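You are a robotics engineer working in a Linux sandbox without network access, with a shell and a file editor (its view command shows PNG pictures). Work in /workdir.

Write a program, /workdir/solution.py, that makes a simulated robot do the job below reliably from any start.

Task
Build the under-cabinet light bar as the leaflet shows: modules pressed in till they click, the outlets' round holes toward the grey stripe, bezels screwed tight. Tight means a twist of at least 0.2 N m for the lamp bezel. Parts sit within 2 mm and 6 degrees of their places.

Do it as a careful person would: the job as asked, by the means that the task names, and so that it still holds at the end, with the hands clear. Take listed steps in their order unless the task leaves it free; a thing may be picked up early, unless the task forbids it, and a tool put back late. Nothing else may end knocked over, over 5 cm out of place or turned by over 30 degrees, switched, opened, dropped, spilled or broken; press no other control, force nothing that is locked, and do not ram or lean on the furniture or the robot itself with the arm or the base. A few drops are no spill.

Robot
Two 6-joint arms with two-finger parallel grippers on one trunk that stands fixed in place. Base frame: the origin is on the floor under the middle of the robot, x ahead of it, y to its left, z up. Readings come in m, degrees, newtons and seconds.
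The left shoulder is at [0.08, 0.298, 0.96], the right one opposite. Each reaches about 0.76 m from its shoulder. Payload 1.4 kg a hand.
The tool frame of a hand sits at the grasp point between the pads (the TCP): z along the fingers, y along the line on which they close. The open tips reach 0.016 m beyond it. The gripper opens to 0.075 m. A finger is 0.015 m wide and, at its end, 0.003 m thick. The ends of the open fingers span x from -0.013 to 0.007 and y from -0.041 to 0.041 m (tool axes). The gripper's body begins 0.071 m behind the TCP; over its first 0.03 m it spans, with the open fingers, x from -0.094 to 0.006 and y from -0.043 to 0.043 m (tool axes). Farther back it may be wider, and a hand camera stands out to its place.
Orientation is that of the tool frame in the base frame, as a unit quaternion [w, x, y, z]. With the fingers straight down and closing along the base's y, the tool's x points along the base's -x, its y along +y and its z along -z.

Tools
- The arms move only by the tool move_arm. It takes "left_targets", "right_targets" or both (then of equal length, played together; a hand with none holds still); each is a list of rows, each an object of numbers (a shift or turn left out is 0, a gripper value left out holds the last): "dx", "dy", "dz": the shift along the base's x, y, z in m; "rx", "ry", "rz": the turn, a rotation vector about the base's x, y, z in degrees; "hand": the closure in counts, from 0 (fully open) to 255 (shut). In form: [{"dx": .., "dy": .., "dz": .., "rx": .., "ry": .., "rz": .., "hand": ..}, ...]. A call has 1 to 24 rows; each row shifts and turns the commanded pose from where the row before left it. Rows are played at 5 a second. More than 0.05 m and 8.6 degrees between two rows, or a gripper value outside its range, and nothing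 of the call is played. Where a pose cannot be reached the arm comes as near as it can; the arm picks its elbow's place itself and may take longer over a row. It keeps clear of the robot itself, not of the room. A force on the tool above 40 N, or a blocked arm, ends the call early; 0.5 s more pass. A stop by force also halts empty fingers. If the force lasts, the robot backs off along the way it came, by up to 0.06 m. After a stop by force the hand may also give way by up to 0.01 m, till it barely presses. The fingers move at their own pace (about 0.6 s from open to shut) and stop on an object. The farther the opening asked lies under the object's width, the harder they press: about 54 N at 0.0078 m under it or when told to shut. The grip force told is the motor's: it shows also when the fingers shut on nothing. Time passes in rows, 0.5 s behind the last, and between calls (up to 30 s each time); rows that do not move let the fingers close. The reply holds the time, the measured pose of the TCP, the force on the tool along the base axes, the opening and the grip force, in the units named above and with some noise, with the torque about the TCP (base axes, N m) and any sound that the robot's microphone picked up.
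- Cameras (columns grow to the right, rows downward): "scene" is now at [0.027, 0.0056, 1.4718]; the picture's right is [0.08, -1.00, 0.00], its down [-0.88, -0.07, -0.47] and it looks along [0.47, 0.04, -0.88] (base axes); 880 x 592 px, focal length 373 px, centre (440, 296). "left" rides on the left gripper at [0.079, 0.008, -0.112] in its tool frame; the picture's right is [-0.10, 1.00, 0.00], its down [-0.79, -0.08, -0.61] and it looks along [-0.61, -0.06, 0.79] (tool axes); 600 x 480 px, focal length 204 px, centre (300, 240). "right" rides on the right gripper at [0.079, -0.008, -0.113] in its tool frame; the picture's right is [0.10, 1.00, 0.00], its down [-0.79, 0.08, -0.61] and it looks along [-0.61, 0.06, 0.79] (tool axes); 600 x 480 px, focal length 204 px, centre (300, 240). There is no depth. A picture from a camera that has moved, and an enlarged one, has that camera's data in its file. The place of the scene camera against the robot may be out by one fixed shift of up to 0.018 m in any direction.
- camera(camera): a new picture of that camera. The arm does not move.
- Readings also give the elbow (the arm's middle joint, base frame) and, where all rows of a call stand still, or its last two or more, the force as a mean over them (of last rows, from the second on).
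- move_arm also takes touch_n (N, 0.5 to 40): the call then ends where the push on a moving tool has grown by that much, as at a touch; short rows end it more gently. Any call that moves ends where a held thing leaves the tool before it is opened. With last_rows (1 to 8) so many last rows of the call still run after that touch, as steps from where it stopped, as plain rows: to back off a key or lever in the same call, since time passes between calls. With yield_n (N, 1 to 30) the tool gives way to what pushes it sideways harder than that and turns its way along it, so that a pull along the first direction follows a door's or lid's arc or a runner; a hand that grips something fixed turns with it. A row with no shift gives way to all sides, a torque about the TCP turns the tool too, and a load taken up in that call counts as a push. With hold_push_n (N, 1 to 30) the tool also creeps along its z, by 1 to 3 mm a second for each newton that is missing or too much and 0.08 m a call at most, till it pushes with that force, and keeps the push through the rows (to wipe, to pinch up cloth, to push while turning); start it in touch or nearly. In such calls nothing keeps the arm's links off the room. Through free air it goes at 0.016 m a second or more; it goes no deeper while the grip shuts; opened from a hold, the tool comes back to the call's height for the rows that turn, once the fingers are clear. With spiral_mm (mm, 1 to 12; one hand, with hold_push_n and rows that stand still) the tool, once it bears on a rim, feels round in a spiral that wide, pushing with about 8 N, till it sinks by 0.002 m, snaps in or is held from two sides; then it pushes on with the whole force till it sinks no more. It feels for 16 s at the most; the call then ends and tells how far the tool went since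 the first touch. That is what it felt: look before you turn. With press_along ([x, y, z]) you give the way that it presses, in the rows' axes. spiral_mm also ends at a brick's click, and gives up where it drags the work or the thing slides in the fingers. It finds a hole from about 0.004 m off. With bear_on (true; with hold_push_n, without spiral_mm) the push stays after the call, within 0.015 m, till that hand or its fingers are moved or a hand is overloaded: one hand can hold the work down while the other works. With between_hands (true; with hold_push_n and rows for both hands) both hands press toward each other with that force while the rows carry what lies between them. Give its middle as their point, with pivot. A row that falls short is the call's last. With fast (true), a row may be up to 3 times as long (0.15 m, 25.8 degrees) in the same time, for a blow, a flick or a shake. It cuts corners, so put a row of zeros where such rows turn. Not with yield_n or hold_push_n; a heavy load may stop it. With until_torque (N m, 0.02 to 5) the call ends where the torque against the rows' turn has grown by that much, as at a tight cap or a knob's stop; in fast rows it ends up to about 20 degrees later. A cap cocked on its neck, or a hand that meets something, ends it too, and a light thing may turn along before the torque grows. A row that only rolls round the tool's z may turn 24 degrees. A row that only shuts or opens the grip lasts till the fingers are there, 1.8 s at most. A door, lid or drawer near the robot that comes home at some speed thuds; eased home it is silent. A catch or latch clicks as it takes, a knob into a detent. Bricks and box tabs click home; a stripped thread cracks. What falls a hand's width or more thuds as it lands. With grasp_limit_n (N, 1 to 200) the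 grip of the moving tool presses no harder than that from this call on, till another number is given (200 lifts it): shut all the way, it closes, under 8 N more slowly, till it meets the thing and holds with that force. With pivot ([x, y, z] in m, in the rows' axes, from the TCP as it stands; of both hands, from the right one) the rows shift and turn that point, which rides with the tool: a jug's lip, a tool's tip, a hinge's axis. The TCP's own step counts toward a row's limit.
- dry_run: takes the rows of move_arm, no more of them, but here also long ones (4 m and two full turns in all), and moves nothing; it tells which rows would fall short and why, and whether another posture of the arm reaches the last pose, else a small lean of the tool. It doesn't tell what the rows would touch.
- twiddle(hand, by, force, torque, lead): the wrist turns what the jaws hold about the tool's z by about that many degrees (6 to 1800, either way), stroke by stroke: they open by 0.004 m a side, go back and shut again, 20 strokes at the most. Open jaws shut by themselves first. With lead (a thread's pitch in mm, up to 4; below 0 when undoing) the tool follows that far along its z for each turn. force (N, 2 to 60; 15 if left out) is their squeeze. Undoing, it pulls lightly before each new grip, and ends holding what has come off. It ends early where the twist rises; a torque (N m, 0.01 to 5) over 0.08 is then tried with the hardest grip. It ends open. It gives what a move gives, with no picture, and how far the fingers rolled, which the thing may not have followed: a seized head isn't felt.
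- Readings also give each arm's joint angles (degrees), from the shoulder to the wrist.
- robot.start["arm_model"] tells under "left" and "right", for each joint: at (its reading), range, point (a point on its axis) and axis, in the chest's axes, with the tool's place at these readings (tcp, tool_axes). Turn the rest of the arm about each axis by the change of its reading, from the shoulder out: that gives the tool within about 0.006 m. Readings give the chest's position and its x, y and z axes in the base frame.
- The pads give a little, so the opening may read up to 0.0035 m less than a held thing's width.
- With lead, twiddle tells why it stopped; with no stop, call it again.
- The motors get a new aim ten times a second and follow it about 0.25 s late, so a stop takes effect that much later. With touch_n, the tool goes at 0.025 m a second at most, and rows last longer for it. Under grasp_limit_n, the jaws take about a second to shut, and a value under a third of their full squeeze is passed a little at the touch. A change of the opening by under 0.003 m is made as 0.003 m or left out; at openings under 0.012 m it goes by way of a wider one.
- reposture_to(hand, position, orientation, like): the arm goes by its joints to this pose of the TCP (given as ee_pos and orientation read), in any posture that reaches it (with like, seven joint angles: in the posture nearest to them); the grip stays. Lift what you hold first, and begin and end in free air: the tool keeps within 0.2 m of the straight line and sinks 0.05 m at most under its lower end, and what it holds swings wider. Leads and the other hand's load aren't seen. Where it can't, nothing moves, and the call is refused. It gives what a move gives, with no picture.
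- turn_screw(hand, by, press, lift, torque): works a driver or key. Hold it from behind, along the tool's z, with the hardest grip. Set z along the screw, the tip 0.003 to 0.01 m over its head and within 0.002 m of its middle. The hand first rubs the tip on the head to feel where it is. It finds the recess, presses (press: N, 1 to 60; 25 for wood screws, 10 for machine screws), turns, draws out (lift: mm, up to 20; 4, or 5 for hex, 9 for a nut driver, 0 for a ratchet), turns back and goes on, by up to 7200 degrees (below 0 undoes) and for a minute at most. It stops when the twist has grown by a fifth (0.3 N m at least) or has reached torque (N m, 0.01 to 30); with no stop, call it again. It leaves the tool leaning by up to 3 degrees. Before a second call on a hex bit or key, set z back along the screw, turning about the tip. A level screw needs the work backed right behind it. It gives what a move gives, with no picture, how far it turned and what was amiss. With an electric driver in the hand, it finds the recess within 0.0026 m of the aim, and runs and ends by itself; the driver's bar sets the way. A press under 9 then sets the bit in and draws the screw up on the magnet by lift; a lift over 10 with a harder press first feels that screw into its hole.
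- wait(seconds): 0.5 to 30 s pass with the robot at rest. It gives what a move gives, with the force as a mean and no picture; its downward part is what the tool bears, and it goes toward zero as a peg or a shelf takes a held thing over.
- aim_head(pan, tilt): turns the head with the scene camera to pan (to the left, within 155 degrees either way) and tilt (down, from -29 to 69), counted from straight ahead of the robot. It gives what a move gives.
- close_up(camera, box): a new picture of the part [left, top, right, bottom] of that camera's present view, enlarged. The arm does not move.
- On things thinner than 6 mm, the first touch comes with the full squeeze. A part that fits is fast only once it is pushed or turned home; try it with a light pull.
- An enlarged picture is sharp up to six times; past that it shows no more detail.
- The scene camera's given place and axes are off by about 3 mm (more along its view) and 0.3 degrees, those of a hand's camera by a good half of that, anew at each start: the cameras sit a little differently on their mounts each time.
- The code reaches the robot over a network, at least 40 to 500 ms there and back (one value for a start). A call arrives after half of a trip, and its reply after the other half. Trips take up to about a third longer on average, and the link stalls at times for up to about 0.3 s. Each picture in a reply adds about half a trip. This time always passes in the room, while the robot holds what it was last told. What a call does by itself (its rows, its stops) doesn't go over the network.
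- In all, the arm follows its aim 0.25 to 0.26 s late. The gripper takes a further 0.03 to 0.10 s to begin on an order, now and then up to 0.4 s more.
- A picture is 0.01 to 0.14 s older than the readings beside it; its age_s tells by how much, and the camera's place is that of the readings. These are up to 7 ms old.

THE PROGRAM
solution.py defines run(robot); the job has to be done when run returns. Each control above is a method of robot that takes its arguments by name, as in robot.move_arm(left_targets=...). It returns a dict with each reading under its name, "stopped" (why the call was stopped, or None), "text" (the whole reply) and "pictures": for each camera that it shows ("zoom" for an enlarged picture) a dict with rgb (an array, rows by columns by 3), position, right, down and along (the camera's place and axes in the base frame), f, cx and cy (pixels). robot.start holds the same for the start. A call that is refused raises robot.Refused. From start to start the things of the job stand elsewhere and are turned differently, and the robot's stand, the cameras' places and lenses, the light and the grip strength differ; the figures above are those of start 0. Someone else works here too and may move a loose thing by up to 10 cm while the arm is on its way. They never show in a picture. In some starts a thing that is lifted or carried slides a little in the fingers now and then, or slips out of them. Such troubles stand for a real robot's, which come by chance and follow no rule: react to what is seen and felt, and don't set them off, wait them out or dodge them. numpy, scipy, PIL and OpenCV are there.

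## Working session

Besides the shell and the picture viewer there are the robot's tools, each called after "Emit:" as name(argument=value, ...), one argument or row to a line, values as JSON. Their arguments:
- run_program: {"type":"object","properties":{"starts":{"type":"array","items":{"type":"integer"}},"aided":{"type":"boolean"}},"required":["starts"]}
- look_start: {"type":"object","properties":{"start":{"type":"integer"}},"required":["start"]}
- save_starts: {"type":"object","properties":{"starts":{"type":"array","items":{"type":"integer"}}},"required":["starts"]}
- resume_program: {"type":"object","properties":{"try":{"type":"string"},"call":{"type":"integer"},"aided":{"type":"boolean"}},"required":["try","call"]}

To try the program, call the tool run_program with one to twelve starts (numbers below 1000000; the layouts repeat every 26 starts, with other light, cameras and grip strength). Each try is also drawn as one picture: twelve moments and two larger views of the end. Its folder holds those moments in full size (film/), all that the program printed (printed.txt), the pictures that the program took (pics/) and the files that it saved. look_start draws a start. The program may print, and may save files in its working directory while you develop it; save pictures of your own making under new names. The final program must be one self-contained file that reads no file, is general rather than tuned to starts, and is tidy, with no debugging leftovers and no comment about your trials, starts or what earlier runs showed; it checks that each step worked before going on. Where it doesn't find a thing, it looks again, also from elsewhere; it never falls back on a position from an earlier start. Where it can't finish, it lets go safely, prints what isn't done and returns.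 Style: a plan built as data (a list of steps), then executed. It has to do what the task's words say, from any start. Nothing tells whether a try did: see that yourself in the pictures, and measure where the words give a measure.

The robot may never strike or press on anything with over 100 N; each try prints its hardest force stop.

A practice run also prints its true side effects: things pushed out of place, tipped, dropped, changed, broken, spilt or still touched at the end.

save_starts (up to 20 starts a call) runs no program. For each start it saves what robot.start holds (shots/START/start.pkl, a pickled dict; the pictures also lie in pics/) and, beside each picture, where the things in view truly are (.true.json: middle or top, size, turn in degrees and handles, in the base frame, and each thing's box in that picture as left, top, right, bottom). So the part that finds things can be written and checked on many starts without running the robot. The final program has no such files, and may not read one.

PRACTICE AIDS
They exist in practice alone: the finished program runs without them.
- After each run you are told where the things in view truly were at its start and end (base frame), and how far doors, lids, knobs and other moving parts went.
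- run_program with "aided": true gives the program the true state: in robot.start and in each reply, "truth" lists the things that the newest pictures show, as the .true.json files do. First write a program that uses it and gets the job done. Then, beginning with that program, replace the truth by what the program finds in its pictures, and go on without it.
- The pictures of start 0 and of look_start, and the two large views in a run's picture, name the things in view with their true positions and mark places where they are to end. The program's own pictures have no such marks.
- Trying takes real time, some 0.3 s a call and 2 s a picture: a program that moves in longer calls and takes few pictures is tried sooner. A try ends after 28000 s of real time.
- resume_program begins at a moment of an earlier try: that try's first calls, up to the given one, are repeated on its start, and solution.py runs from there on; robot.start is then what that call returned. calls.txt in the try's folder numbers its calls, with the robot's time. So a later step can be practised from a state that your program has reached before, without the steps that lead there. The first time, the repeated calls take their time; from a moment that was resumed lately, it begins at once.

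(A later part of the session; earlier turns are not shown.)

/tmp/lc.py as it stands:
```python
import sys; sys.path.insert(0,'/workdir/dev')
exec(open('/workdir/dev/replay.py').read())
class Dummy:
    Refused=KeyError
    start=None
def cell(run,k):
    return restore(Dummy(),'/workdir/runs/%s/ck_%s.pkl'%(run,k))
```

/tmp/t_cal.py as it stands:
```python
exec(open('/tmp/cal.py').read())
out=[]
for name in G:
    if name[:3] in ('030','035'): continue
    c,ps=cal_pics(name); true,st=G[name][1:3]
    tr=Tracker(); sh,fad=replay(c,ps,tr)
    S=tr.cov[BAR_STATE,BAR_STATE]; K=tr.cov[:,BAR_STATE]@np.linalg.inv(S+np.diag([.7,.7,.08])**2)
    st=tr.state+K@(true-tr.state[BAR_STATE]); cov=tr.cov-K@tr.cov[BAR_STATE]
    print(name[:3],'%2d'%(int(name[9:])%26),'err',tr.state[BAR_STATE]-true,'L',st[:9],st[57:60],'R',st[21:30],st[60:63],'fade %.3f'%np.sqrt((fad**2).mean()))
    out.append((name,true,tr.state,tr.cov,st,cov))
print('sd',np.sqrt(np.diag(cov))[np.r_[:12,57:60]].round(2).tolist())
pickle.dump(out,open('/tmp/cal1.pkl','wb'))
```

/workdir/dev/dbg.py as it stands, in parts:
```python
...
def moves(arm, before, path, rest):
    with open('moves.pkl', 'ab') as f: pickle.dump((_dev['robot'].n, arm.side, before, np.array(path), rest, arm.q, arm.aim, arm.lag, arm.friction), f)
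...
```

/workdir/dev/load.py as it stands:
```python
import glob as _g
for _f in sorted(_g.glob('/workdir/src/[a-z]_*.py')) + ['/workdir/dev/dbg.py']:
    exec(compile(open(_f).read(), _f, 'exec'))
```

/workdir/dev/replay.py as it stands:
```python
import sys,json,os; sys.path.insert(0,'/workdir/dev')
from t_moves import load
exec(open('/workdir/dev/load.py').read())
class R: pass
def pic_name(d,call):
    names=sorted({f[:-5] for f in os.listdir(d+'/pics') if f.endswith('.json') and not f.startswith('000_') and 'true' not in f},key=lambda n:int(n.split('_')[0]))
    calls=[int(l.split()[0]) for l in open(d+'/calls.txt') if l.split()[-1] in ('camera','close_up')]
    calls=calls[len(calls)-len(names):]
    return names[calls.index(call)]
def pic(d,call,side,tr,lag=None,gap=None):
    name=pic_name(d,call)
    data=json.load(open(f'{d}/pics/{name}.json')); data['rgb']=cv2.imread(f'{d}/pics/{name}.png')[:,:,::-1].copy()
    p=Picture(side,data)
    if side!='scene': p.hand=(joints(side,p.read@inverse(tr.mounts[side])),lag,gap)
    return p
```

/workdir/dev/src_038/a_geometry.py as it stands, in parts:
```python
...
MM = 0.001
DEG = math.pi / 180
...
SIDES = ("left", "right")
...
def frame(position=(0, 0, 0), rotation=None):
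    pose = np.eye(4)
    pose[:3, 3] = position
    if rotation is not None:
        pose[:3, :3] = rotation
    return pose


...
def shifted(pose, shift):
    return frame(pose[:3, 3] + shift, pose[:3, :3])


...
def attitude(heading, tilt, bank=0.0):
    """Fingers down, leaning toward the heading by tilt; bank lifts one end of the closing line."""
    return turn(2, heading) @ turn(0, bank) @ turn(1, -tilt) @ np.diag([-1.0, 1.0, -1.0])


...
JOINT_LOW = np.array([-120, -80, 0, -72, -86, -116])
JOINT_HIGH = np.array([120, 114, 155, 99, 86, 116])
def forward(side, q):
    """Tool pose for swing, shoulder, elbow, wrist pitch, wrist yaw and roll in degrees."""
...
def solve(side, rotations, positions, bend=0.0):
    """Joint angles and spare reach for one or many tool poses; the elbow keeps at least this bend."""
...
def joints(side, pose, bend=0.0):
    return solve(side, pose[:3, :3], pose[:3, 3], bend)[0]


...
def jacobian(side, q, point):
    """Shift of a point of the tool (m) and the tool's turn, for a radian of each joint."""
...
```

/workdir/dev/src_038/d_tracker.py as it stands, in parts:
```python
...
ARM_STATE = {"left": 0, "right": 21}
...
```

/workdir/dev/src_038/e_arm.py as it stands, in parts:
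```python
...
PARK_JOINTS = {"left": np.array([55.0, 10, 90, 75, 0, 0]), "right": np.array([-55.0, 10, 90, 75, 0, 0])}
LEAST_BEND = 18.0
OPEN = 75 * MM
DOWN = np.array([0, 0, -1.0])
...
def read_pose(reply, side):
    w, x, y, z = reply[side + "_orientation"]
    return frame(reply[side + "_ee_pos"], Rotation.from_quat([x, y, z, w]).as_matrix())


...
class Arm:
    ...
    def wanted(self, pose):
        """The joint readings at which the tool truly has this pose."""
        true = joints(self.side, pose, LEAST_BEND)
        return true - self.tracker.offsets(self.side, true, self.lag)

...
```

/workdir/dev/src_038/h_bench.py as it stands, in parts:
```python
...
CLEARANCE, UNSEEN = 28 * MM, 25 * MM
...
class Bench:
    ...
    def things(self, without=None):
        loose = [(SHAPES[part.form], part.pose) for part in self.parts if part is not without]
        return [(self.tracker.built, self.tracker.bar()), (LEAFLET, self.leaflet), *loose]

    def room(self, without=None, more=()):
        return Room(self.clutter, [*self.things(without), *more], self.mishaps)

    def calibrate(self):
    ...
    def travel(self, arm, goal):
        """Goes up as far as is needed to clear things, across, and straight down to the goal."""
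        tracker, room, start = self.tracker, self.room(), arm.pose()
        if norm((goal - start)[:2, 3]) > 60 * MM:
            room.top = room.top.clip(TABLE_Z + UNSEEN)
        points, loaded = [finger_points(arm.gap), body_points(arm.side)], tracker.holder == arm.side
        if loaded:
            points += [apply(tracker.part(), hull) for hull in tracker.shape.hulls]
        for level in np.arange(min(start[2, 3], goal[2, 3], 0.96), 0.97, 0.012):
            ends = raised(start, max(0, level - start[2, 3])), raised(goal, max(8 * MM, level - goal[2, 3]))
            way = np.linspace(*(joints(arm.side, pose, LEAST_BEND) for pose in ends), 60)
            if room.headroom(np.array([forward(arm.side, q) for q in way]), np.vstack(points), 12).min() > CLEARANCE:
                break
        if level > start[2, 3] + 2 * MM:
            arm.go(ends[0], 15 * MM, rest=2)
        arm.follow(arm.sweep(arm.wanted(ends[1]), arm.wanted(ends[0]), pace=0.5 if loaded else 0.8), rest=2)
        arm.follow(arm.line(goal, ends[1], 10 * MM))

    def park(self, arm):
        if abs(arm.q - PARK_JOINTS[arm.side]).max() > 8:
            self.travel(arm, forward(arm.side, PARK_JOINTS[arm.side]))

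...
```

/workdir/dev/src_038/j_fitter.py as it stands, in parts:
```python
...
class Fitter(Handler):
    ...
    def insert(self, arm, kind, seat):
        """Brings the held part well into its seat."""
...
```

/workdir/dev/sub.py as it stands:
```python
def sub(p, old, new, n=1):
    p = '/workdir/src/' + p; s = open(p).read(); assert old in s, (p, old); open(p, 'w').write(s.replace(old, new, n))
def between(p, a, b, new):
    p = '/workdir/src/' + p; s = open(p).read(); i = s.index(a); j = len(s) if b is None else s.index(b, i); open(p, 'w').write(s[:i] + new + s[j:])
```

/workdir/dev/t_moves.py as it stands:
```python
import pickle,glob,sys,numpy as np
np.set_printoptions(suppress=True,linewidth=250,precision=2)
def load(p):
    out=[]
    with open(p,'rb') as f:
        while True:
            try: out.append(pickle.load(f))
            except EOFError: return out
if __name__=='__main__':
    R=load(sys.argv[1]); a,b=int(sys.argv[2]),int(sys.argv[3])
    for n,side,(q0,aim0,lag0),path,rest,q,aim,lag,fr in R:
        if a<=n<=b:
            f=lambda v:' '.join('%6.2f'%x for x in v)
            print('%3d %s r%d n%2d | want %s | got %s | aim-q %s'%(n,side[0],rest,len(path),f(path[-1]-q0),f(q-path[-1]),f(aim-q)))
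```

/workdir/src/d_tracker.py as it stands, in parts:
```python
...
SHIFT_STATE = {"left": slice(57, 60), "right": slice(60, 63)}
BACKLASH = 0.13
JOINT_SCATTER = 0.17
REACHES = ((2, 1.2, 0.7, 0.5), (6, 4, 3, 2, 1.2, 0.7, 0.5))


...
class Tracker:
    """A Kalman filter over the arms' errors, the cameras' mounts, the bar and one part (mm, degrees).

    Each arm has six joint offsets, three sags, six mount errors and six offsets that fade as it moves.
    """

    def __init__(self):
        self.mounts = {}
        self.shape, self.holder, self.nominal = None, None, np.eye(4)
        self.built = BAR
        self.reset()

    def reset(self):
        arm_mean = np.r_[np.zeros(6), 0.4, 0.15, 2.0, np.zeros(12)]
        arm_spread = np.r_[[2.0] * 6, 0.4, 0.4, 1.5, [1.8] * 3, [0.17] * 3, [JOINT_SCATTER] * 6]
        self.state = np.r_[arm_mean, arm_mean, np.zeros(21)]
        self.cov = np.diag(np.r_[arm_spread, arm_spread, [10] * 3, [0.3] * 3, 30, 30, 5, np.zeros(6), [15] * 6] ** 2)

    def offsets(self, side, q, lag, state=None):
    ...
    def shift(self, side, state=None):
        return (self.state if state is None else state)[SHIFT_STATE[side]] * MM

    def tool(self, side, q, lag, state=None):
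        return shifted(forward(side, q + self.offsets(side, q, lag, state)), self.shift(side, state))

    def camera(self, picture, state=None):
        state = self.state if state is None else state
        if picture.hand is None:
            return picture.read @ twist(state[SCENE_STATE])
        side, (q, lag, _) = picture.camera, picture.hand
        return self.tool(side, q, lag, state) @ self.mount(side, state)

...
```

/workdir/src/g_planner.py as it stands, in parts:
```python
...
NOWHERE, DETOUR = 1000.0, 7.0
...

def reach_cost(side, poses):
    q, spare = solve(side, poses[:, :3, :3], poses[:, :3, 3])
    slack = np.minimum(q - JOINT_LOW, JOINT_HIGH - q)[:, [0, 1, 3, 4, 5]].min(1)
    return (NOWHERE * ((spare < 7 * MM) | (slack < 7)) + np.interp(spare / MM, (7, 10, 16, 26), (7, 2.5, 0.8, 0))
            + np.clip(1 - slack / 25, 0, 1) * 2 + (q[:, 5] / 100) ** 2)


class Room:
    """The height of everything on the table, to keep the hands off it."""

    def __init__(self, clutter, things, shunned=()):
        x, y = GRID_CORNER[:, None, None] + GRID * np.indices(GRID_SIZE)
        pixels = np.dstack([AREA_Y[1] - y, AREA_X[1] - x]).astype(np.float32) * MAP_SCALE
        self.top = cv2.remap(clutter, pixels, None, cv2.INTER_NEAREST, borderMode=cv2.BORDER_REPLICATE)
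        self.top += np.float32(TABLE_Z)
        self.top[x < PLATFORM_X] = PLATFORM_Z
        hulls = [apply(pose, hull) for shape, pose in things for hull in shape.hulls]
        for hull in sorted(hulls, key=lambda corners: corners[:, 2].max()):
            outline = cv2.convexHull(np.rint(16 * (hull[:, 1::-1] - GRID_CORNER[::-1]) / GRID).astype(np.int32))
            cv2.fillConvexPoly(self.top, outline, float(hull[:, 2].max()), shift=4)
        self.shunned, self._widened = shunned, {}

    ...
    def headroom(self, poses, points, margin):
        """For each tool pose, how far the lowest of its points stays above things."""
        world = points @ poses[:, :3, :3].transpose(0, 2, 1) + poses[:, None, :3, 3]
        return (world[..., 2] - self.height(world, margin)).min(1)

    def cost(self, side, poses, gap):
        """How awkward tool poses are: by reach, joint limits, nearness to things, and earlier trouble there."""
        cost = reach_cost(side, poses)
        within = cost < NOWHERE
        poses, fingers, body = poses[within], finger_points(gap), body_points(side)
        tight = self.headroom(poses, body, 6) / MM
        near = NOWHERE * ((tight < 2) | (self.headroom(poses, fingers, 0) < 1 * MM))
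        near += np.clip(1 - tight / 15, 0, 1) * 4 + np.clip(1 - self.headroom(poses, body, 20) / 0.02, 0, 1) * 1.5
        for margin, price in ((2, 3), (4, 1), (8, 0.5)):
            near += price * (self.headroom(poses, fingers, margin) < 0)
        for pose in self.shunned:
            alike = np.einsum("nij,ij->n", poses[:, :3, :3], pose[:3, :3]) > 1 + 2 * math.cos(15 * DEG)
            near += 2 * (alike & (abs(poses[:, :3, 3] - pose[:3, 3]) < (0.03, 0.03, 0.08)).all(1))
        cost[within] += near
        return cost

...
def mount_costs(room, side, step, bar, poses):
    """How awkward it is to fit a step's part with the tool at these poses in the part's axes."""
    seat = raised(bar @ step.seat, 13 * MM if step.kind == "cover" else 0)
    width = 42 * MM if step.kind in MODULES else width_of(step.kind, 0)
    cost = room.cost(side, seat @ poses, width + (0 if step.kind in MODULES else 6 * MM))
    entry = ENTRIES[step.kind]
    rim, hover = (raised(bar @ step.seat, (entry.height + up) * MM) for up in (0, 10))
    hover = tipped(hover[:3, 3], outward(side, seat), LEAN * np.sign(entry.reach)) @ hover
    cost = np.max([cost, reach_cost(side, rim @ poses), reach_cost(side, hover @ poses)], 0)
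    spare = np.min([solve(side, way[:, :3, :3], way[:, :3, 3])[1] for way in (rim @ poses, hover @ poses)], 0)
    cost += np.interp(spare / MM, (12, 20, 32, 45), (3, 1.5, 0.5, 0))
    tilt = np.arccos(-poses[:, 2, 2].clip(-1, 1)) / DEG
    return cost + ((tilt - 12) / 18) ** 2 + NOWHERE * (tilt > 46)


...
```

```bash
cd /workdir; cat > /tmp/t_reg2.py <<'E'
exec(open('/tmp/lc.py').read())
np.set_printoptions(precision=1,linewidth=250,suppress=True)
out=pickle.load(open('/tmp/cal1.pkl','rb'))
starts={k:pickle.load(open('/workdir/shots/%d/start.pkl'%k,'rb')) for k in range(13)}
def res(qref,which,sag=False):
    R=[];S=[]
    for name,true,s0,c0,st,cov in out:
        lay=int(name[9:])%26
        for side in SIDES:
            q=qref(lay,side); a=ARM_STATE[side]
            J=jacobian(side,q,np.zeros(3))[:3]*DEG/MM
            H=np.zeros((3,63)); H[:,SHIFT_STATE[side]]=np.eye(3)
            for k in which: H[:,a+k]=J[:,k]
            if sag:
                A,B,C=np.sin(np.cumsum(q[1:4])*DEG); w=.12*C; e=w+.48*B
                H[:,a+6:a+9]=J[:,1:4]*(e+.77*A,e,w)
            R.append(H@st); S.append(np.sqrt(np.diag(H@cov@H.T)))
    return np.array(R),np.array(S)
st=lambda lay,side: joints(side,read_pose(starts[lay],side))
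for label,f in [('start',st)]+[('x%.2f z%.2f y%.2f'%(x,z,y),(lambda x,z,y: lambda lay,side: joints(side,frame((x,y*(1 if side=='left' else -1),z),attitude(0,0))))(x,z,y)) for x,z,y in ((.3,.97,.3),(.3,.97,.2),(.45,.85,.3),(.45,.85,.2),(.4,.9,.3),(.4,.8,.3),(.35,1.0,.3))]:
    for which in ((3,4,5),range(6)):
        for sag in (False,True):
            R,S=res(f,which,sag)
            print(label,len(which),sag,'L mean',R[0::2].mean(0),'R mean',R[1::2].mean(0),'sd',R[0::2].std(0),R[1::2].std(0),'post',S.mean(0))
E
python /tmp/t_reg2.py
```

```text
start 3 False L mean [-0.6  1.7 -3.3] R mean [ 0.9  2.  -0.3] sd [4.2 3.1 5. ] [3.7 4.6 3. ] post [4.2 3.1 4.4]
start 3 True L mean [-0.8  1.8 -4.3] R mean [ 0.6  2.  -1.6] sd [4.2 3.1 5. ] [3.7 4.6 3. ] post [4.2 3.1 4.8]
start 6 False L mean [-1.5  2.6 -0.2] R mean [-0.6  1.6  0.4] sd [3.3 3.7 1.7] [1.9 3.9 1.2] post [1.8 1.8 2.2]
start 6 True L mean [-1.7  2.7 -1.3] R mean [-0.9  1.6 -0.9] sd [3.2 3.7 1.7] [1.9 3.9 1.1] post [1.6 1.7 1.7]
x0.30 z0.97 y0.30 3 False L mean [-2.3 -0.  -2.8] R mean [ 1.6  0.1 -0.5] sd [4.  4.8 4.8] [2.5 2.9 3.1] post [4.5 2.6 4.4]
x0.30 z0.97 y0.30 3 True L mean [-2.6 -0.  -3.6] R mean [ 1.3  0.1 -1.5] sd [4.  4.8 4.9] [2.5 2.9 3.1] post [4.5 2.6 4.6]
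x0.30 z0.97 y0.30 6 False L mean [-1.8  0.5 -0.2] R mean [-0.5 -0.3 -0.2] sd [1.6 1.9 1.7] [1.3 1.4 1.4] post [1.8 1.6 2.2]
x0.30 z0.97 y0.30 6 True L mean [-2.1  0.5 -1. ] R mean [-0.9 -0.3 -1.1] sd [1.6 1.9 1.7] [1.3 1.4 1.4] post [1.6 1.6 1.9]
x0.30 z0.97 y0.20 3 False L mean [-1.9 -0.5 -2.9] R mean [ 1.6  0.9 -0.5] sd [6.  6.7 4.5] [3.4 4.  3.1] post [4.3 3.1 4.4]
x0.30 z0.97 y0.20 3 True L mean [-2.1 -0.4 -3.8] R mean [ 1.3  0.8 -1.6] sd [6.  6.7 4.5] [3.4 3.9 3.1] post [4.3 3.1 4.7]
x0.30 z0.97 y0.20 6 False L mean [-1.2 -0.1 -0.1] R mean [-0.2 -0.3  0. ] sd [2.5 4.7 1.4] [1.5 3.2 1.4] post [1.6 1.5 2.2]
x0.30 z0.97 y0.20 6 True L mean [-1.5 -0.  -1. ] R mean [-0.5 -0.4 -1.1] sd [2.5 4.7 1.4] [1.4 3.2 1.4] post [1.4 1.4 1.8]
x0.45 z0.85 y0.30 3 False L mean [-2.3 -0.  -2.8] R mean [ 1.6  0.1 -0.5] sd [4.  4.8 4.8] [2.5 2.9 3.1] post [4.5 2.6 4.4]
x0.45 z0.85 y0.30 3 True L mean [-3.2 -0.  -4.8] R mean [ 0.6  0.1 -2.9] sd [4.  4.8 5. ] [2.6 2.9 3.2] post [4.6 2.6 5.4]
x0.45 z0.85 y0.30 6 False L mean [-0.5  0.8  1.3] R mean [ 0.1 -0.7  1.3] sd [0.6 0.8 1. ] [1.1 1.2 1.1] post [1.8 1.3 2.7]
x0.45 z0.85 y0.30 6 True L mean [-1.4  0.8 -0.7] R mean [-0.9 -0.7 -1. ] sd [0.6 0.8 1.1] [1.1 1.2 1. ] post [1.4 1.3 1.6]
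x0.45 z0.85 y0.20 3 False L mean [-2.  -0.3 -2.9] R mean [ 1.6  0.7 -0.5] sd [5.2 6.  4.6] [3.  3.5 3.1] post [4.4 2.8 4.4]
x0.45 z0.85 y0.20 3 True L mean [-2.9 -0.1 -5. ] R mean [ 0.6  0.5 -3. ] sd [5.3 6.  4.8] [3.  3.5 3.3] post [4.6 2.9 5.5]
x0.45 z0.85 y0.20 6 False L mean [-0.1  0.1  1.4] R mean [ 0.4 -0.4  1.4] sd [0.7 2.4 0.9] [0.9 2.1 1. ] post [1.7 1.2 2.8]
x0.45 z0.85 y0.20 6 True L mean [-1.   0.3 -0.8] R mean [-0.6 -0.7 -1.1] sd [0.7 2.4 0.9] [0.9 2.1 0.9] post [1.2 1.2 1.6]
x0.40 z0.90 y0.30 3 False L mean [-2.3 -0.  -2.8] R mean [ 1.6  0.1 -0.5] sd [4.  4.8 4.8] [2.5 2.9 3.1] post [4.5 2.6 4.4]
x0.40 z0.90 y0.30 3 True L mean [-2.9 -0.  -4.3] R mean [ 0.9  0.1 -2.3] sd [4.  4.8 5. ] [2.5 2.9 3.2] post [4.6 2.6 5. ]
x0.40 z0.90 y0.30 6 False L mean [-1.1  0.7  0.8] R mean [-0.2 -0.6  0.8] sd [0.9 0.9 1.1] [1.2 1.1 1.1] post [1.7 1.4 2.4]
x0.40 z0.90 y0.30 6 True L mean [-1.7  0.7 -0.7] R mean [-0.9 -0.6 -0.9] sd [0.9 0.9 1.3] [1.2 1.1 1.1] post [1.4 1.4 1.6]
x0.40 z0.80 y0.30 3 False L mean [-2.3 -0.  -2.8] R mean [ 1.6  0.1 -0.5] sd [4.  4.8 4.8] [2.5 2.9 3.1] post [4.5 2.6 4.4]
x0.40 z0.80 y0.30 3 True L mean [-3.4 -0.  -4.3] R mean [ 0.4  0.1 -2.3] sd [4.  4.8 5. ] [2.6 2.9 3.2] post [4.7 2.6 5.1]
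x0.40 z0.80 y0.30 6 False L mean [0.1 0.7 0.8] R mean [ 0.1 -0.6  1.1] sd [1.  0.9 1.4] [1.5 1.1 1.2] post [2.5 1.4 2.5]
x0.40 z0.80 y0.30 6 True L mean [-1.   0.7 -0.8] R mean [-1.2 -0.6 -0.7] sd [1.  0.9 1.6] [1.4 1.1 1.2] post [1.9 1.4 1.8]
x0.35 z1.00 y0.30 3 False L mean [-2.3 -0.  -2.8] R mean [ 1.6  0.1 -0.5] sd [4.  4.8 4.8] [2.5 2.9 3.1] post [4.5 2.6 4.4]
x0.35 z1.00 y0.30 3 True L mean [-2.4 -0.  -3.9] R mean [ 1.5  0.1 -1.8] sd [4.  4.8 4.9] [2.5 2.9 3.1] post [4.5 2.6 4.8]
x0.35 z1.00 y0.30 6 False L mean [-2.2  0.6  0.3] R mean [-0.5 -0.4  0.3] sd [2.1 1.4 1.4] [1.5 1.2 1.2] post [2.1 1.4 2.2]
x0.35 z1.00 y0.30 6 True L mean [-2.4  0.6 -0.8] R mean [-0.7 -0.4 -1. ] sd [2.  1.4 1.5] [1.5 1.2 1.2] post [1.9 1.4 1.7]
```

```bash
cd /workdir; cat >> /tmp/t_reg2.py <<'E'
print()
from scipy.optimize import least_squares
for sag in (False,True):
    def f(p):
        x,y,z,t=p
        R,S=res(lambda lay,side: joints(side,frame((x,y*(1 if side=='left' else -1),z),attitude(0,t))),range(6),sag)
        R[0::2]-=R[0::2].mean(0); R[1::2]-=R[1::2].mean(0)
        return R.ravel()
    r=least_squares(f,(.45,.3,.85,0),diff_step=1e-3); print(sag,r.x.round(3).tolist(),np.sqrt((r.fun.reshape(-1,3)**2).mean(0)))
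    x,y,z,t=r.x
    R,S=res(lambda lay,side: joints(side,frame((x,y*(1 if side=='left' else -1),z),attitude(0,t))),range(6),sag)
    print(R[0::2].mean(0),R[1::2].mean(0), joints('left',frame((x,y,z),attitude(0,t))))
E
python /tmp/t_reg2.py | tail -5
```

```text
False [0.474, 0.276, 0.848, 1.244] [0.8 1.  0.9]
[-0.4  0.7  1.6] [ 0.3 -0.6  1.5] [-3.  45.2 57.8 75.8 -0.1 -3. ]
True [0.485, 0.273, 0.838, 2.355] [0.8 1.  0.9]
[-1.3  0.8 -0.6] [-0.8 -0.7 -1.1] [-3.4 47.5 56.  74.2 -0.1 -3.4]
```

```bash
cd /workdir; cat > /tmp/t_j.py <<'E'
exec(open('/tmp/lc.py').read())
np.set_printoptions(precision=2,linewidth=250,suppress=True)
for k in range(13):
    s=pickle.load(open('/workdir/shots/%d/start.pkl'%k,'rb'))
    for side in SIDES:
        print(k,side,np.array(s[side+'_joint angles']),joints(side,read_pose(s,side)),s[side+'_elbow'],s['chest position'], s['arm_model'][side]['joints'][0]['point'] if 'joints' in s['arm_model'][side] else '')
print(s['arm_model']['left'])
E
python /tmp/t_j.py; ls runs/038_start62; head -30 runs/038_start62/calls.txt; cat dev/replay.py dev/dbg.py
```

```text
0 left [ 6.7  0.8  0.  97.7 81.4 89.4  6.4] [-6.75  0.76 84.01 95.05  0.56 -6.41] [0.0829, 0.2971, 1.2238] [0.0002, -0.0001, 0.96] 
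0 right [-14.8   7.2   0.  100.7  73.1  90.7 -14.2] [-14.84   7.32  86.89  86.93   0.65 -14.26] [0.1121, -0.314, 1.2219] [0.0002, -0.0001, 0.96] 
1 left [28.1 11.1  0.  82.5 85.9 89.3 27.6] [-28.13  11.11  68.75  99.67   0.66 -27.67] [0.1221, 0.267, 1.2191] [0.0, 0.0001, 0.96] 
1 right [34.9 22.   0.  81.1 76.7 90.2 34.2] [34.98 22.01 67.35 90.52  0.22 34.18] [0.157, -0.2321, 1.2048] [0.0, 0.0001, 0.96] 
2 left [12.3  8.1  0.  91.3 80.4 90.5 12. ] [-12.29   8.06  77.54  94.16  -0.52 -12.06] [0.1161, 0.2882, 1.221] [-0.0, 0.0001, 0.96] 
2 right [32.6 17.8  0.  86.8 75.1 90.2 32. ] [32.64 17.84 72.9  88.97  0.18 31.95] [0.145, -0.2459, 1.211] [-0.0, 0.0001, 0.96] 
3 left [-1.  10.5  0.  96.2 73.2 90.  -2. ] [ 1.06 10.47 82.4  87.02  0.    1.97] [0.128, 0.3009, 1.22] [0.0, -0.0001, 0.9601] 
3 right [-18.4   7.    0.  100.9  73.   90.3 -17.9] [-18.32   7.06  87.08  86.84   0.32 -17.86] [0.11, -0.3161, 1.222] [0.0, -0.0001, 0.9601] 
4 left [43.4 15.1  0.  90.2 74.5 89.4 42.9] [-43.42  15.12  76.43  88.22   0.57 -42.97] [0.125, 0.2389, 1.2149] [0.0, 0.0001, 0.9601] 
4 right [14.2 10.7  0.  88.8 80.4 89.3 13.9] [14.19 10.65 75.07 94.12 -0.67 13.96] [0.1269, -0.2831, 1.2189] [0.0, 0.0001, 0.9601] 
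5 left [28.6 11.9  0.  81.6 86.  90.4 28.2] [-28.61  11.94  67.85  99.82  -0.47 -28.27] [0.1249, 0.2639, 1.2179] [0.0, -0.0, 0.9601] 
5 right [-35.4   5.4   0.  102.7  72.1  90.2 -35. ] [-35.35   5.42  88.85  85.85   0.23 -34.89] [0.0961, -0.326, 1.223] [0.0, -0.0, 0.9601] 
6 left [29.5 12.8  0.  86.8 80.1 89.3 28.9] [-29.45  12.79  72.95  93.97   0.76 -28.88] [0.1281, 0.2609, 1.2168] [0.0, 0.0, 0.9601] 
6 right [30.9 15.   0.  90.4 74.2 89.3 30.5] [30.88 15.03 76.62 87.88 -0.79 30.42] [0.136, -0.2539, 1.2149] [0.0, 0.0, 0.9601] 
7 left [12.9  8.7  0.  98.3 72.7 90.6 12.7] [-12.81   8.73  84.52  86.52  -0.52 -12.58] [0.118, 0.287, 1.221] [0.0, 0.0, 0.9599] 
7 right [32.7 18.   0.  86.6 75.1 90.3 31.9] [32.73 17.93 72.94 88.8   0.34 31.93] [0.1448, -0.245, 1.2109] [0.0, 0.0, 0.9599] 
8 left [13.4  9.4  0.  97.4 73.  90.7 13.1] [-13.42   9.37  83.61  86.81  -0.64 -13.07] [0.1209, 0.285, 1.2198] [-0.0, -0.0, 0.9602] 
8 right [33.5 19.5  0.  84.4 75.6 89.4 33. ] [33.53 19.6  70.59 89.44 -0.57 32.96] [0.1501, -0.2402, 1.2088] [-0.0, -0.0, 0.9602] 
9 left [ 6.8 10.7  0.  95.8 73.3 90.1  6.6] [-6.8  10.7  82.06 87.03 -0.14 -6.57] [0.129, 0.2918, 1.2189] [-0.0002, 0.0002, 0.9599] 
9 right [-22.6   6.4   0.  101.   73.2  90.2 -22.2] [-22.58   6.38  87.24  86.95   0.11 -22.12] [0.106, -0.319, 1.2221] [-0.0002, 0.0002, 0.9599] 
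10 left [-31.2   5.2   0.   93.6  80.7  90.6 -30.6] [31.16  5.2  79.87 94.42 -0.63 30.59] [0.0979, 0.3229, 1.2229] [-0.0, 0.0002, 0.96] 
10 right [28.6 11.8  0.  94.6 73.5 89.4 28.5] [28.67 11.79 80.84 87.34 -0.51 28.44] [0.1248, -0.2651, 1.2181] [-0.0, 0.0002, 0.96] 
11 left [34.3 21.   0.  82.4 76.3 89.6 33.7] [-34.34  21.08  68.55  90.12   0.38 -33.77] [0.1549, 0.235, 1.2062] [0.0, 0.0, 0.9599] 
11 right [13.4  9.6  0.  97.2 72.9 89.8 13.1] [13.41  9.49 83.54 86.56 -0.26 13.07] [0.1219, -0.285, 1.2202] [0.0, 0.0, 0.9599] 
12 left [17.9 15.5  0.  89.9 74.5 90.2 17.5] [-17.85  15.47  76.15  88.22  -0.29 -17.5 ] [0.1459, 0.272, 1.2138] [-0.0001, 0.0001, 0.9597] 
12 right [-22.7   6.4   0.  101.7  73.   90.2 -22.3] [-22.68   6.3   88.07  86.67   0.18 -22.34] [0.1058, -0.319, 1.222] [-0.0001, 0.0001, 0.9597] 
{'at': [17.85, 15.53, 0.0, 89.87, 74.48, 90.24, 17.52], 'range': [[-148.0, 173.0], [-88.0, 118.0], [0.0, 0.0], [2.0, 175.0], [-88.0, 88.0], [2.0, 178.0], [-118.0, 118.0]], 'point': [[0.06, 0.3, -0.0409], [0.079, 0.2938, 0.0], [0.079, 0.2938, 0.0], [0.1463, 0.2722, 0.2544], [0.3863, 0.1949, 0.2471], [0.4241, 0.1827, 0.1732], [0.3866, 0.195, 0.1378]], 'axis': [[0.0, 0.0, -1.0], [0.3066, 0.9518, 0.0], [0.0, 0.0, 0.0], [0.3066, 0.9518, 0.0], [0.3066, 0.9518, 0.0], [0.9518, -0.3066, 0.0021], [-0.0033, -0.0034, 1.0]], 'slides': [False, False, False, False, False, False, False], 'tcp': [0.343, 0.1957, 0.0067], 'tool_axes': [[-1.0, 0.0059, -0.0033], [0.0059, 1.0, 0.0034], [0.0033, 0.0034, -1.0]]}
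calls.txt
ck_0.pkl
ck_1.pkl
ck_10.pkl
ck_11.pkl
ck_12.pkl
ck_13.pkl
ck_14.pkl
ck_15.pkl
ck_16.pkl
ck_17.pkl
ck_2.pkl
ck_3.pkl
ck_4.pkl
ck_5.pkl
ck_6.pkl
ck_7.pkl
ck_8.pkl
ck_9.pkl
ck_t1.pkl
ck_t10.pkl
ck_t11.pkl
ck_t12.pkl
ck_t13.pkl
ck_t14.pkl
ck_t15.pkl
ck_t16.pkl
ck_t2.pkl
ck_t3.pkl
ck_t4.pkl
ck_t5.pkl
ck_t6.pkl
ck_t7.pkl
ck_t8.pkl
ck_t9.pkl
exam_0092.pkl
exam_0378.pkl
exam_0559.pkl
exam_0589.pkl
exam_0665.pkl
exam_1394.pkl
exam_1411.pkl
exam_1428.pkl
exam_1445.pkl
exam_1462.pkl
film
film.png
fits
moves.pkl
out.txt
pics
printed.txt
solution.py
1 1.6 s wait
2 5.0 s move_arm
3 6.0 s aim_head
4 6.1 s camera
5 12.8 s move_arm
6 12.8 s camera
7 13.2 s camera
8 15.4 s move_arm
9 15.5 s camera
10 15.8 s camera
11 19.1 s move_arm
12 19.2 s camera
13 19.4 s camera
14 24.0 s move_arm
15 24.1 s camera
16 24.2 s camera
17 27.1 s move_arm
18 27.2 s camera
19 27.3 s camera
20 29.6 s move_arm
21 29.6 s camera
22 29.8 s camera
23 33.6 s move_arm
24 33.7 s camera
25 33.8 s close_up
26 33.9 s close_up
27 34.0 s close_up
28 34.1 s close_up
29 34.2 s close_up
30 34.2 s close_up
import sys,json,os; sys.path.insert(0,'/workdir/dev')
from t_moves import load
exec(open('/workdir/dev/load.py').read())
class R: pass
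def pic_name(d,call):
    names=sorted({f[:-5] for f in os.listdir(d+'/pics') if f.endswith('.json') and not f.startswith('000_') and 'true' not in f},key=lambda n:int(n.split('_')[0]))
    calls=[int(l.split()[0]) for l in open(d+'/calls.txt') if l.split()[-1] in ('camera','close_up')]
    calls=calls[len(calls)-len(names):]
    return names[calls.index(call)]
def pic(d,call,side,tr,lag=None,gap=None):
    name=pic_name(d,call)
    data=json.load(open(f'{d}/pics/{name}.json')); data['rgb']=cv2.imread(f'{d}/pics/{name}.png')[:,:,::-1].copy()
    p=Picture(side,data)
    if side!='scene': p.hand=(joints(side,p.read@inverse(tr.mounts[side])),lag,gap)
    return p
"""development helpers, exec'd after the sources"""
import pickle, os, time, glob, sys, traceback
np.set_printoptions(suppress=True, linewidth=250, precision=1)
_dev = {'n': 0, 'robot': None}
def log(*a): print('%4d' % (_dev['robot'].n if _dev['robot'] else 0), *a)
def overlay(tr, picture, whats, up=1.5):
    im = cv2.resize(picture.rgb[:, :, ::-1], None, fx=up, fy=up, interpolation=cv2.INTER_CUBIC)
    for what in whats:
        e = tr.edges(picture, what)
        for u, v in picture.project(e[:, :3]) * up - 0.5:
            cv2.circle(im, (int(u * 16), int(v * 16)), 14, (255, 0, 255) if what == 'part' else (0, 160, 0), -1, cv2.LINE_AA, 4)
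    return im
def _name(tag):
    os.makedirs('fits', exist_ok=True); return 'fits/%04d_%s.jpg' % (_dev['robot'].n, tag)
def keep(rgb, tag): cv2.imwrite(_name(tag), rgb[:, :, ::-1], [1, 85])
def shown(tr, pictures, share, housing, wide):
    cv2.imwrite(_name('look'), np.hstack([overlay(tr, p, ['bar', 'part'] if wide else ['part'], 720 / p.size[1]) for p in pictures]), [1, 85])
    log('  look %.2f' % share, tr.state[PART_STATE], *(['bar %.2f' % housing, tr.state[BAR_STATE]] if wide else []))
def rel(T):
    return np.r_[T[:3, 3] * 1000, rotvec(T[:3, :3]) / DEG].round(1)
class Counted:
    def __init__(self, robot, n=0): self.__dict__.update(robot=robot, n=n, time=0); _dev['robot'] = self
    def __getattr__(self, k):
        v = getattr(self.robot, k)
        if not callable(v) or k == 'Refused': return v
        def call(**a):
            self.__dict__['n'] += 1
            r = v(**a); self.__dict__['time'] = r.get('time_s', self.time)
            for l in r['text'].split('\n'):
                if k == 'move_arm' and not l.startswith(('left_', 'right_', 'left joints', 'right joints', 'chest', 'head', 'time_s', 'truth', 'stops so far')): log('  **', l[:260])
            return r
        return call
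def ckpt(cell, name):
    r = cell.robot
    for a in cell.arms.values(): a.reply = {k: v for k, v in a.reply.items() if k != 'pictures'}
    state = dict(n=r.n, start=r.start, tracker=dict(cell.tracker.__dict__), arms={s: {k: v for k, v in a.__dict__.items() if k not in ('robot', 'tracker')} for s, a in cell.arms.items()},
                 cell={k: v for k, v in cell.__dict__.items() if k not in ('robot', 'tracker', 'arms', 'arm', 'plan', 'step')}, side=cell.arm.side, step=cell.step.name)
    class P(pickle.Pickler):
        def persistent_id(self, o):
            if isinstance(o, Shape):
                for k, s in SHAPES.items():
                    if s is o: return ('shape', k)
            if type(o).__name__ in ('Part', 'Shape', 'Picture'): return ('obj', type(o).__name__, id(o), {k: None if k == '_field' else v for k, v in o.__dict__.items()})
    with open('ck_%s.pkl' % name, 'wb') as f: P(f).dump(state)
    log('CKPT', name, 't=%.0f' % r.time)
    if name == _dev.get('last'): raise SystemExit
def restore(robot, path, Cell=None):
    memo = {}
    class U(pickle.Unpickler):
        def persistent_load(self, p):
            if p[0] == 'shape': return SHAPES[p[1]]
            if p[2] not in memo: memo[p[2]] = object.__new__(globals()[p[1]]); memo[p[2]].__dict__.update(p[3])
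            return memo[p[2]]
    state = U(open(path, 'rb')).load()
    r = Counted(robot, state['n']); r.__dict__['start'] = state['start']
    cell = Builder(r, make_plan()); cell.__dict__.update(state['cell']); cell.tracker.__dict__.update(state['tracker'])
    for s, a in cell.arms.items(): a.__dict__.update(state['arms'][s])
    t = cell.tracker; k = len(Tracker().state) - len(t.state); t.state, t.cov = np.pad(t.state, (0, k)), np.pad(t.cov, (0, k))
    cell.arm = cell.arms[state.get('side', 'left')]
    if 'step' in state: cell.step = next(s for s in cell.plan if s.name == state['step'])
    else:
        k = 18 - sum(cell.needed.values()); cell.done = {s.name for s in cell.plan[:k]}; cell.informed = cell.calibrated = True; cell.take_stock()
    return cell
def truth(robot, *names, camera='scene'):
    for t in robot.camera(camera=camera).get('truth', []):
        if any(n in t['name'] for n in names): log('   T', t['name'], t['centre'], t['yaw'], t['tilt'], {k: v for k, v in t.items() if k not in ('name', 'centre', 'size', 'yaw', 'tilt', 'foot_top_z', 'box')})
def quiet():
    """keeps the tool's reply short: the log goes to out.txt"""
    sys.stdout = open('out.txt', 'w', buffering=1)
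def moves(arm, before, path, rest):
    with open('moves.pkl', 'ab') as f: pickle.dump((_dev['robot'].n, arm.side, before, np.array(path), rest, arm.q, arm.aim, arm.lag, arm.friction), f)
def full(robot, last=None, c=None):
    quiet(); _dev['last'] = last
    try:
        if c is None: c = Builder(Counted(robot), make_plan())
        c.build(); c.withdraw(); log('FINISHED' if not c.open_steps() else 'GAVE UP')
    except SystemExit: pass
    except BaseException:
        print(traceback.format_exc()); ckpt(c, 'end')
    return c
def again(robot, folder, k, last=None):
    return full(robot, last, restore(robot, '/workdir/runs/%s/ck_%s.pkl' % (folder, k)))
def stash(cell, part, picture):
    tr = cell.tracker
    with open('exam_%04d.pkl' % _dev['robot'].n, 'wb') as f:
        pickle.dump(dict(state=tr.state, cov=tr.cov, mounts=tr.mounts, done=[s.name for s in cell.done_steps()], form=part.form, pose=part.pose, camera=picture.camera, hand=picture.hand,
                         data=dict(rgb=picture.rgb, f=picture.f, cx=picture.centre[0], cy=picture.centre[1], position=picture.read[:3, 3], right=picture.read[:3, 0], down=picture.read[:3, 1], along=picture.read[:3, 2])), f)
```

```bash
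cd /workdir; cat dev/sub.py; cat > /tmp/ed1.py <<'E'
import sys; sys.path.insert(0,'/workdir/dev')
from sub import *
sub('d_tracker.py','''JOINT_SCATTER = 0.17
''','''JOINT_SCATTER = 0.17
TRUEST_AT = {"left": (0.47, 0.28, 0.845), "right": (0.47, -0.28, 0.845)}
''')
sub('d_tracker.py','''    Each arm has six joint offsets, three sags, six mount errors and six offsets that fade as it moves.
''','''    Each arm has six joint offsets, three sags, six mount errors, six offsets that fade as it moves,
    and a shift that about undoes the offsets in the middle of its working space.
''')
sub('d_tracker.py','''        arm_spread = np.r_[[2.0] * 6, 0.4, 0.4, 1.5, [1.8] * 3, [0.17] * 3, [JOINT_SCATTER] * 6]
        self.state = np.r_[arm_mean, arm_mean, np.zeros(21)]
        self.cov = np.diag(np.r_[arm_spread, arm_spread, [10] * 3, [0.3] * 3, 30, 30, 5, np.zeros(6), [15] * 6] ** 2)
''','''        arm_spread = np.r_[[1.0] * 3, [2.3] * 3, 0.4, 0.4, 1.5, [1.8] * 3, [0.17] * 3, [JOINT_SCATTER] * 6]
        self.state = np.r_[arm_mean, arm_mean, np.zeros(15), 0, 0, 1, 0, 0, 1]
        root = np.diag(np.r_[arm_spread, arm_spread, [10] * 3, [0.3] * 3, 30, 30, 5, np.zeros(6), [2] * 6])
        for side, first in ARM_STATE.items():
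            slopes = jacobian(side, joints(side, frame(TRUEST_AT[side], attitude(0, 0))), (0, 0, 0))[:3]
            root[SHIFT_STATE[side]] -= slopes * DEG / MM @ root[first:first + 6]
        self.cov = root @ root.T
''')
sub('d_tracker.py','''    def camera(self, picture, state=None):''','''    def joints(self, side, pose):
        """The true joint angles for a true pose of the tool."""
        return joints(side, shifted(pose, -self.shift(side)), LEAST_BEND)

    def camera(self, picture, state=None):''')
sub('d_tracker.py','''BACKLASH = 0.13
''','''BACKLASH, LEAST_BEND = 0.13, 18.0
''')
sub('e_arm.py','''LEAST_BEND = 18.0
''','')
sub('e_arm.py','''        true = joints(self.side, pose, LEAST_BEND)
''','''        true = self.tracker.joints(self.side, pose)
''')
sub('h_bench.py','''            way = np.linspace(*(joints(arm.side, pose, LEAST_BEND) for pose in ends), 60)
            if room.headroom(np.array([forward(arm.side, q) for q in way]), np.vstack(points), 12).min() > CLEARANCE:
''','''            way = np.array([tracker.tool(arm.side, q, 0) for q in np.linspace(*map(arm.wanted, ends), 60)])
            if room.headroom(way, np.vstack(points), 12).min() > CLEARANCE:
''')
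sub('h_bench.py','''forward(arm.side, PARK_JOINTS[arm.side]))''','''self.tracker.tool(arm.side, PARK_JOINTS[arm.side], 0))''')
sub('h_bench.py','''        return Room(self.clutter, [*self.things(without), *more], self.mishaps)
''','''        shifts = {side: self.tracker.shift(side) for side in SIDES}
        return Room(self.clutter, [*self.things(without), *more], self.mishaps, shifts)
''')
between('g_planner.py','def reach_cost','class Room','')
sub('g_planner.py','def __init__(self, clutter, things, shunned=()):','def __init__(self, clutter, things, shunned, shifts):')
sub('g_planner.py','self.shunned, self._widened = shunned, {}','self.shunned, self.shifts, self._widened = shunned, shifts, {}')
sub('g_planner.py','''    def cost(self, side, poses, gap):
        """How awkward tool poses are: by reach, joint limits, nearness to things, and earlier trouble there."""
        cost = reach_cost(side, poses)
''','''    def reach(self, side, poses):
        """Joint angles and spare reach in mm, the lesser of what is read and what is true."""
        q, spare = solve(side, poses[:, :3, :3], poses[:, :3, 3] - self.shifts[side])
        return q, np.minimum(spare, solve(side, poses[:, :3, :3], poses[:, :3, 3])[1]) / MM

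    def reach_cost(self, side, poses):
        q, spare = self.reach(side, poses)
        slack = np.minimum(q - JOINT_LOW, JOINT_HIGH - q)[:, [0, 1, 3, 4, 5]].min(1)
        return (NOWHERE * ((spare < 7) | (slack < 7)) + np.interp(spare, (7, 10, 16, 26), (7, 2.5, 0.8, 0))
                + np.clip(1 - slack / 25, 0, 1) * 2 + (q[:, 5] / 100) ** 2)

    def cost(self, side, poses, gap):
        """How awkward tool poses are: by reach, joint limits, nearness to things, and earlier trouble there."""
        cost = self.reach_cost(side, poses)
''')
sub('g_planner.py','''    cost = np.max([cost, reach_cost(side, rim @ poses), reach_cost(side, hover @ poses)], 0)
    spare = np.min([solve(side, way[:, :3, :3], way[:, :3, 3])[1] for way in (rim @ poses, hover @ poses)], 0)
    cost += np.interp(spare / MM, (12, 20, 32, 45), (3, 1.5, 0.5, 0))
''','''    cost = np.max([cost, room.reach_cost(side, rim @ poses), room.reach_cost(side, hover @ poses)], 0)
    spare = np.min([room.reach(side, way)[1] for way in (rim @ poses, hover @ poses)], 0)
    cost += np.interp(spare, (12, 20, 32, 45), (3, 1.5, 0.5, 0))
''')
E
python /tmp/ed1.py; grep -n "reach_cost\|LEAST_BEND\|Room(" src/* dev/t_plan.py; sed -n 30,55p src/g_planner.py; cp /tmp/cal1.pkl /tmp/cal1_free.pkl; time python /tmp/t_cal.py
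```

```text
def sub(p, old, new, n=1):
    p = '/workdir/src/' + p; s = open(p).read(); assert old in s, (p, old); open(p, 'w').write(s.replace(old, new, n))
def between(p, a, b, new):
    p = '/workdir/src/' + p; s = open(p).read(); i = s.index(a); j = len(s) if b is None else s.index(b, i); open(p, 'w').write(s[:i] + new + s[j:])
src/d_tracker.py:6:BACKLASH, LEAST_BEND = 0.13, 18.0
src/d_tracker.py:59:        return joints(side, shifted(pose, -self.shift(side)), LEAST_BEND)
src/g_planner.py:81:    def reach_cost(self, side, poses):
src/g_planner.py:89:        cost = self.reach_cost(side, poses)
src/g_planner.py:178:    cost = np.max([cost, room.reach_cost(side, rim @ poses), room.reach_cost(side, hover @ poses)], 0)
src/h_bench.py:35:        return Room(self.clutter, [*self.things(without), *more], self.mishaps, shifts)
dev/t_plan.py:10:        def room(but): return Room(cl, [(built, bar), (LEAFLET, leaf)] + [(SHAPES[o.kind], o.pose) for o in parts if o is not but])
    half = gap / MM / 2
    outline = [(7.2, 15.5, 2.8), (1, 15.5, 2.8), (-6, 15.5, 2.8), (7.4, 8, 4.3), (-11, 8, 4.3), (7.5, -2, 6),
               (-19, -2, 6), (7.6, -12, 8), (-26, -12, 8), (8, -26, 14), (-36, -26, 14), (8, -42, 21), (-48, -42, 21),
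               (8.5, -60, 29), (-60, -60, 29)]
    return np.array([(x, side * (half + y), z) for side in (-1, 1) for x, z, thick in outline
                     for y in (0, thick)]) * MM


def body_points(side):
    """The gripper's body, the camera and its boom in the tool frame."""
    view, up = np.array([-0.61, 0, 0.79]), np.array([0.79, 0, 0.61])
    camera = np.array([79, 8 if side == "left" else -8, -112]) - 12 * view
    cube = [camera + a * view + b * up + (0, c, 0) for a, b, c in itertools.product((-13, 0, 13), repeat=3)]
    boom = np.linspace(camera + 6 * up, (0, 0, -150), 6)
    body = list(itertools.product((-94, -45, 9), (-48, -24, 0, 24, 48), (-71, -101)))
    return np.vstack([cube, boom, body]) * MM


class Room:
    """The height of everything on the table, to keep the hands off it."""

    def __init__(self, clutter, things, shunned, shifts):
        x, y = GRID_CORNER[:, None, None] + GRID * np.indices(GRID_SIZE)
        pixels = np.dstack([AREA_Y[1] - y, AREA_X[1] - x]).astype(np.float32) * MAP_SCALE
        self.top = cv2.remap(clutter, pixels, None, cv2.INTER_NEAREST, borderMode=cv2.BORDER_REPLICATE)
        self.top += np.float32(TABLE_Z)
032  1 err [-0.2  0.5  0. ] L [-0.2 -0.1  0.5  2.3 -0.9  0.1  0.2  0.1  2. ] [12.2 -2.8  0.8] R [-0.7 -0.2  0.  -2.3 -1.3  1.3  0.3  0.2  2.3] [-9.9  0.1  1.2] fade 0.040
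032  4 err [-0.3 -0.8  0.1] L [-0.5 -0.9 -0.1 -2.5 -2.3  1.5  0.4  0.2  1.9] [-12.8  -3.1  -4.1] R [-0.4 -0.2  0.5 -0.4 -0.2  2.2  0.3  0.1  2.2] [0.6 0.8 1.5] fade 0.047
032  5 err [0.6 0.4 0. ] L [-0.5 -0.9  0.   1.2 -2.7  1.   0.2  0.2  2. ] [ 2.6 -4.5 -5.9] R [ 0.  -0.7  0.6  0.2  0.6 -1.   0.2  0.2  2.1] [ 2.5  1.3 -1.3] fade 0.058
032  9 err [0.3 1.2 0.2] L [-0.2 -0.2 -0.1  1.4 -0.9  0.6  0.2  0.2  2.1] [ 4.2 -0.9 -1.6] R [-0.5  0.1 -0.2 -3.4 -2.7  2.3  0.3  0.1  2.3] [-15.  -9.   4.] fade 0.053
034 10 err [ 0.1 -1.3 -0.3] L [ 1.5 -1.  -0.7 -4.8  3.6  1.5  0.4  0.2  2.1] [-26.7  -0.2  -5.1] R [ 0.2 -0.3 -0.  -0.8  0.5 -1.   0.4  0.1  2.1] [-3.2  1.6 -0.7] fade 0.041
034 11 err [-0.6 -0.7 -0.1] L [-0.3 -0.5  0.2 -0.3 -1.4  2.4  0.2  0.2  2.2] [-1.  -2.6 -1.1] R [-0.1 -0.   0.3 -1.   0.1 -3.3  0.3  0.1  2. ] [-1.6  3.   2.9] fade 0.051
034  6 err [ 0.9  0.2 -0. ] L [-0.4 -0.3  0.4  3.4 -1.9 -0.1  0.2  0.2  2. ] [15.4 -2.4 -1.2] R [-0.1 -0.3  0.5  1.3 -0.3 -2.4  0.3  0.2  2. ] [7.2 1.5 0.1] fade 0.046
034  8 err [-0.1  0.9  0.2] L [-0.2  0.2  0.1  1.1 -1.1  1.2  0.3  0.2  2.2] [ 5.5 -2.4  1.8] R [ 0.1 -0.6  0.4 -2.5  0.9 -1.   0.3  0.2  2.1] [-9.2  1.3  0.4] fade 0.048
036 10 err [ 0.2 -1.3 -0.1] L [ 1.4 -0.7 -0.8 -5.   3.5  1.6  0.3  0.2  2.2] [-27.2   0.6  -2.9] R [ 0.   0.2  0.1 -1.2  0.3 -1.   0.3  0.1  2.2] [-3.7  1.9  3.3] fade 0.043
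036 11 err [-0.  -0.4  0. ] L [-0.2 -0.2  0.4 -0.6 -1.4  2.2  0.2  0.2  2.4] [-1.6 -3.3  1.2] R [-0.  -0.7 -0.1 -0.5  0.3 -3.4  0.3  0.1  1.9] [-3.4  3.  -4. ] fade 0.055
036 12 err [-0.  -0.5  0. ] L [-0.2 -0.2  0.3  2.5 -1.2  2.6  0.2  0.2  2.1] [11.2 -3.5 -1. ] R [-0.2 -0.1  0.7  3.3 -0.2 -1.2  0.3  0.1  2.1] [18.1  1.9 -0.3] fade 0.051
036  0 err [ 0.3 -0.1 -0.1] L [-0.2 -0.5 -0.2 -0.5 -1.7  1.4  0.3  0.2  1.9] [-4.6 -4.  -2.6] R [ 0.8 -0.8  0.2  0.7  2.9 -3.6  0.3  0.1  1.6] [ 2.4  5.7 -3.9] fade 0.045
037  0 err [ 0.5  0.1 -0.1] L [-0.2 -0.5 -0.2 -0.7 -1.7  1.3  0.2  0.2  1.9] [-4.9 -3.5 -2.3] R [ 0.8 -0.8  0.4  0.3  2.9 -3.4  0.2  0.2  2. ] [ 1.3  4.2 -2.8] fade 0.056
037  2 err [-0.3  0.6  0.1] L [-0.1 -0.1 -0.2 -2.  -0.6  1.2  0.2  0.1  2.1] [-9.5 -0.9  1.9] R [-0.3  0.1  0.4  0.3 -0.2 -2.6  0.2  0.2  2.6] [3.9 2.8 3. ] fade 0.049
037  3 err [ 1.3 -0.2 -0. ] L [-0.4 -0.2  0.2 -0.6 -1.7 -1.3  0.1  0.2  2.3] [-2.3 -0.8  1.6] R [-0.  -0.2  0.6  1.6  0.7  1.8  0.1  0.2  2.1] [8.7 1.1 1.8] fade 0.055
037  7 err [0.4 1.1 0. ] L [ 0.8 -0.5 -0.5 -0.5  0.8  0.   0.4  0.2  2.2] [-5.7 -2.9 -3.9] R [-0.7 -0.7 -0.2 -3.3 -1.5  0.9  0.4  0.2  2.2] [-16.1  -2.8  -2.4] fade 0.062
038  7 err [0.3 0.7 0.1] L [ 0.5  0.  -0.5 -0.7  1.  -0.2  0.2  0.1  2.2] [-5.4 -0.   0.1] R [-0.7 -0.3  0.3 -3.9 -1.5  0.8  0.3  0.2  2.3] [-16.1  -1.9   2.5] fade 0.052
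038 10 err [ 0.9 -0.8 -0.1] L [ 1.5 -0.8 -0.9 -4.9  3.5  1.5  0.2  0.2  2.3] [-28.2  -0.1  -3.9] R [ 0.1 -0.5  0.1 -1.1  0.5 -1.1  0.3  0.1  2.2] [-4.4  2.1 -1. ] fade 0.047
038 11 err [ 0.1 -1.  -0.1] L [-0.3 -0.6  0.  -0.1 -1.6  2.2  0.2  0.2  2.1] [-2.3 -3.2 -2.3] R [ 0.1 -0.3  0.4 -1.   0.2 -3.2  0.3  0.1  2.1] [-1.8  2.1  1.2] fade 0.055
038 12 err [1.3 1.1 0.2] L [ 0.  -0.2  0.3  2.4 -1.2  2.6  0.2  0.2  1.8] [10.2 -4.7 -1.2] R [-0.3 -0.9  0.9  3.3  0.1 -1.5  0.2  0.4  2.3] [15.3  1.7 -5. ] fade 0.064
sd [0.3, 0.52, 0.69, 0.66, 0.15, 0.32, 0.25, 0.36, 1.41, 0.67, 1.11, 0.93, 1.78, 2.37, 3.94]
real	1m38.117s
user	2m1.433s
sys	0m2.006s
```

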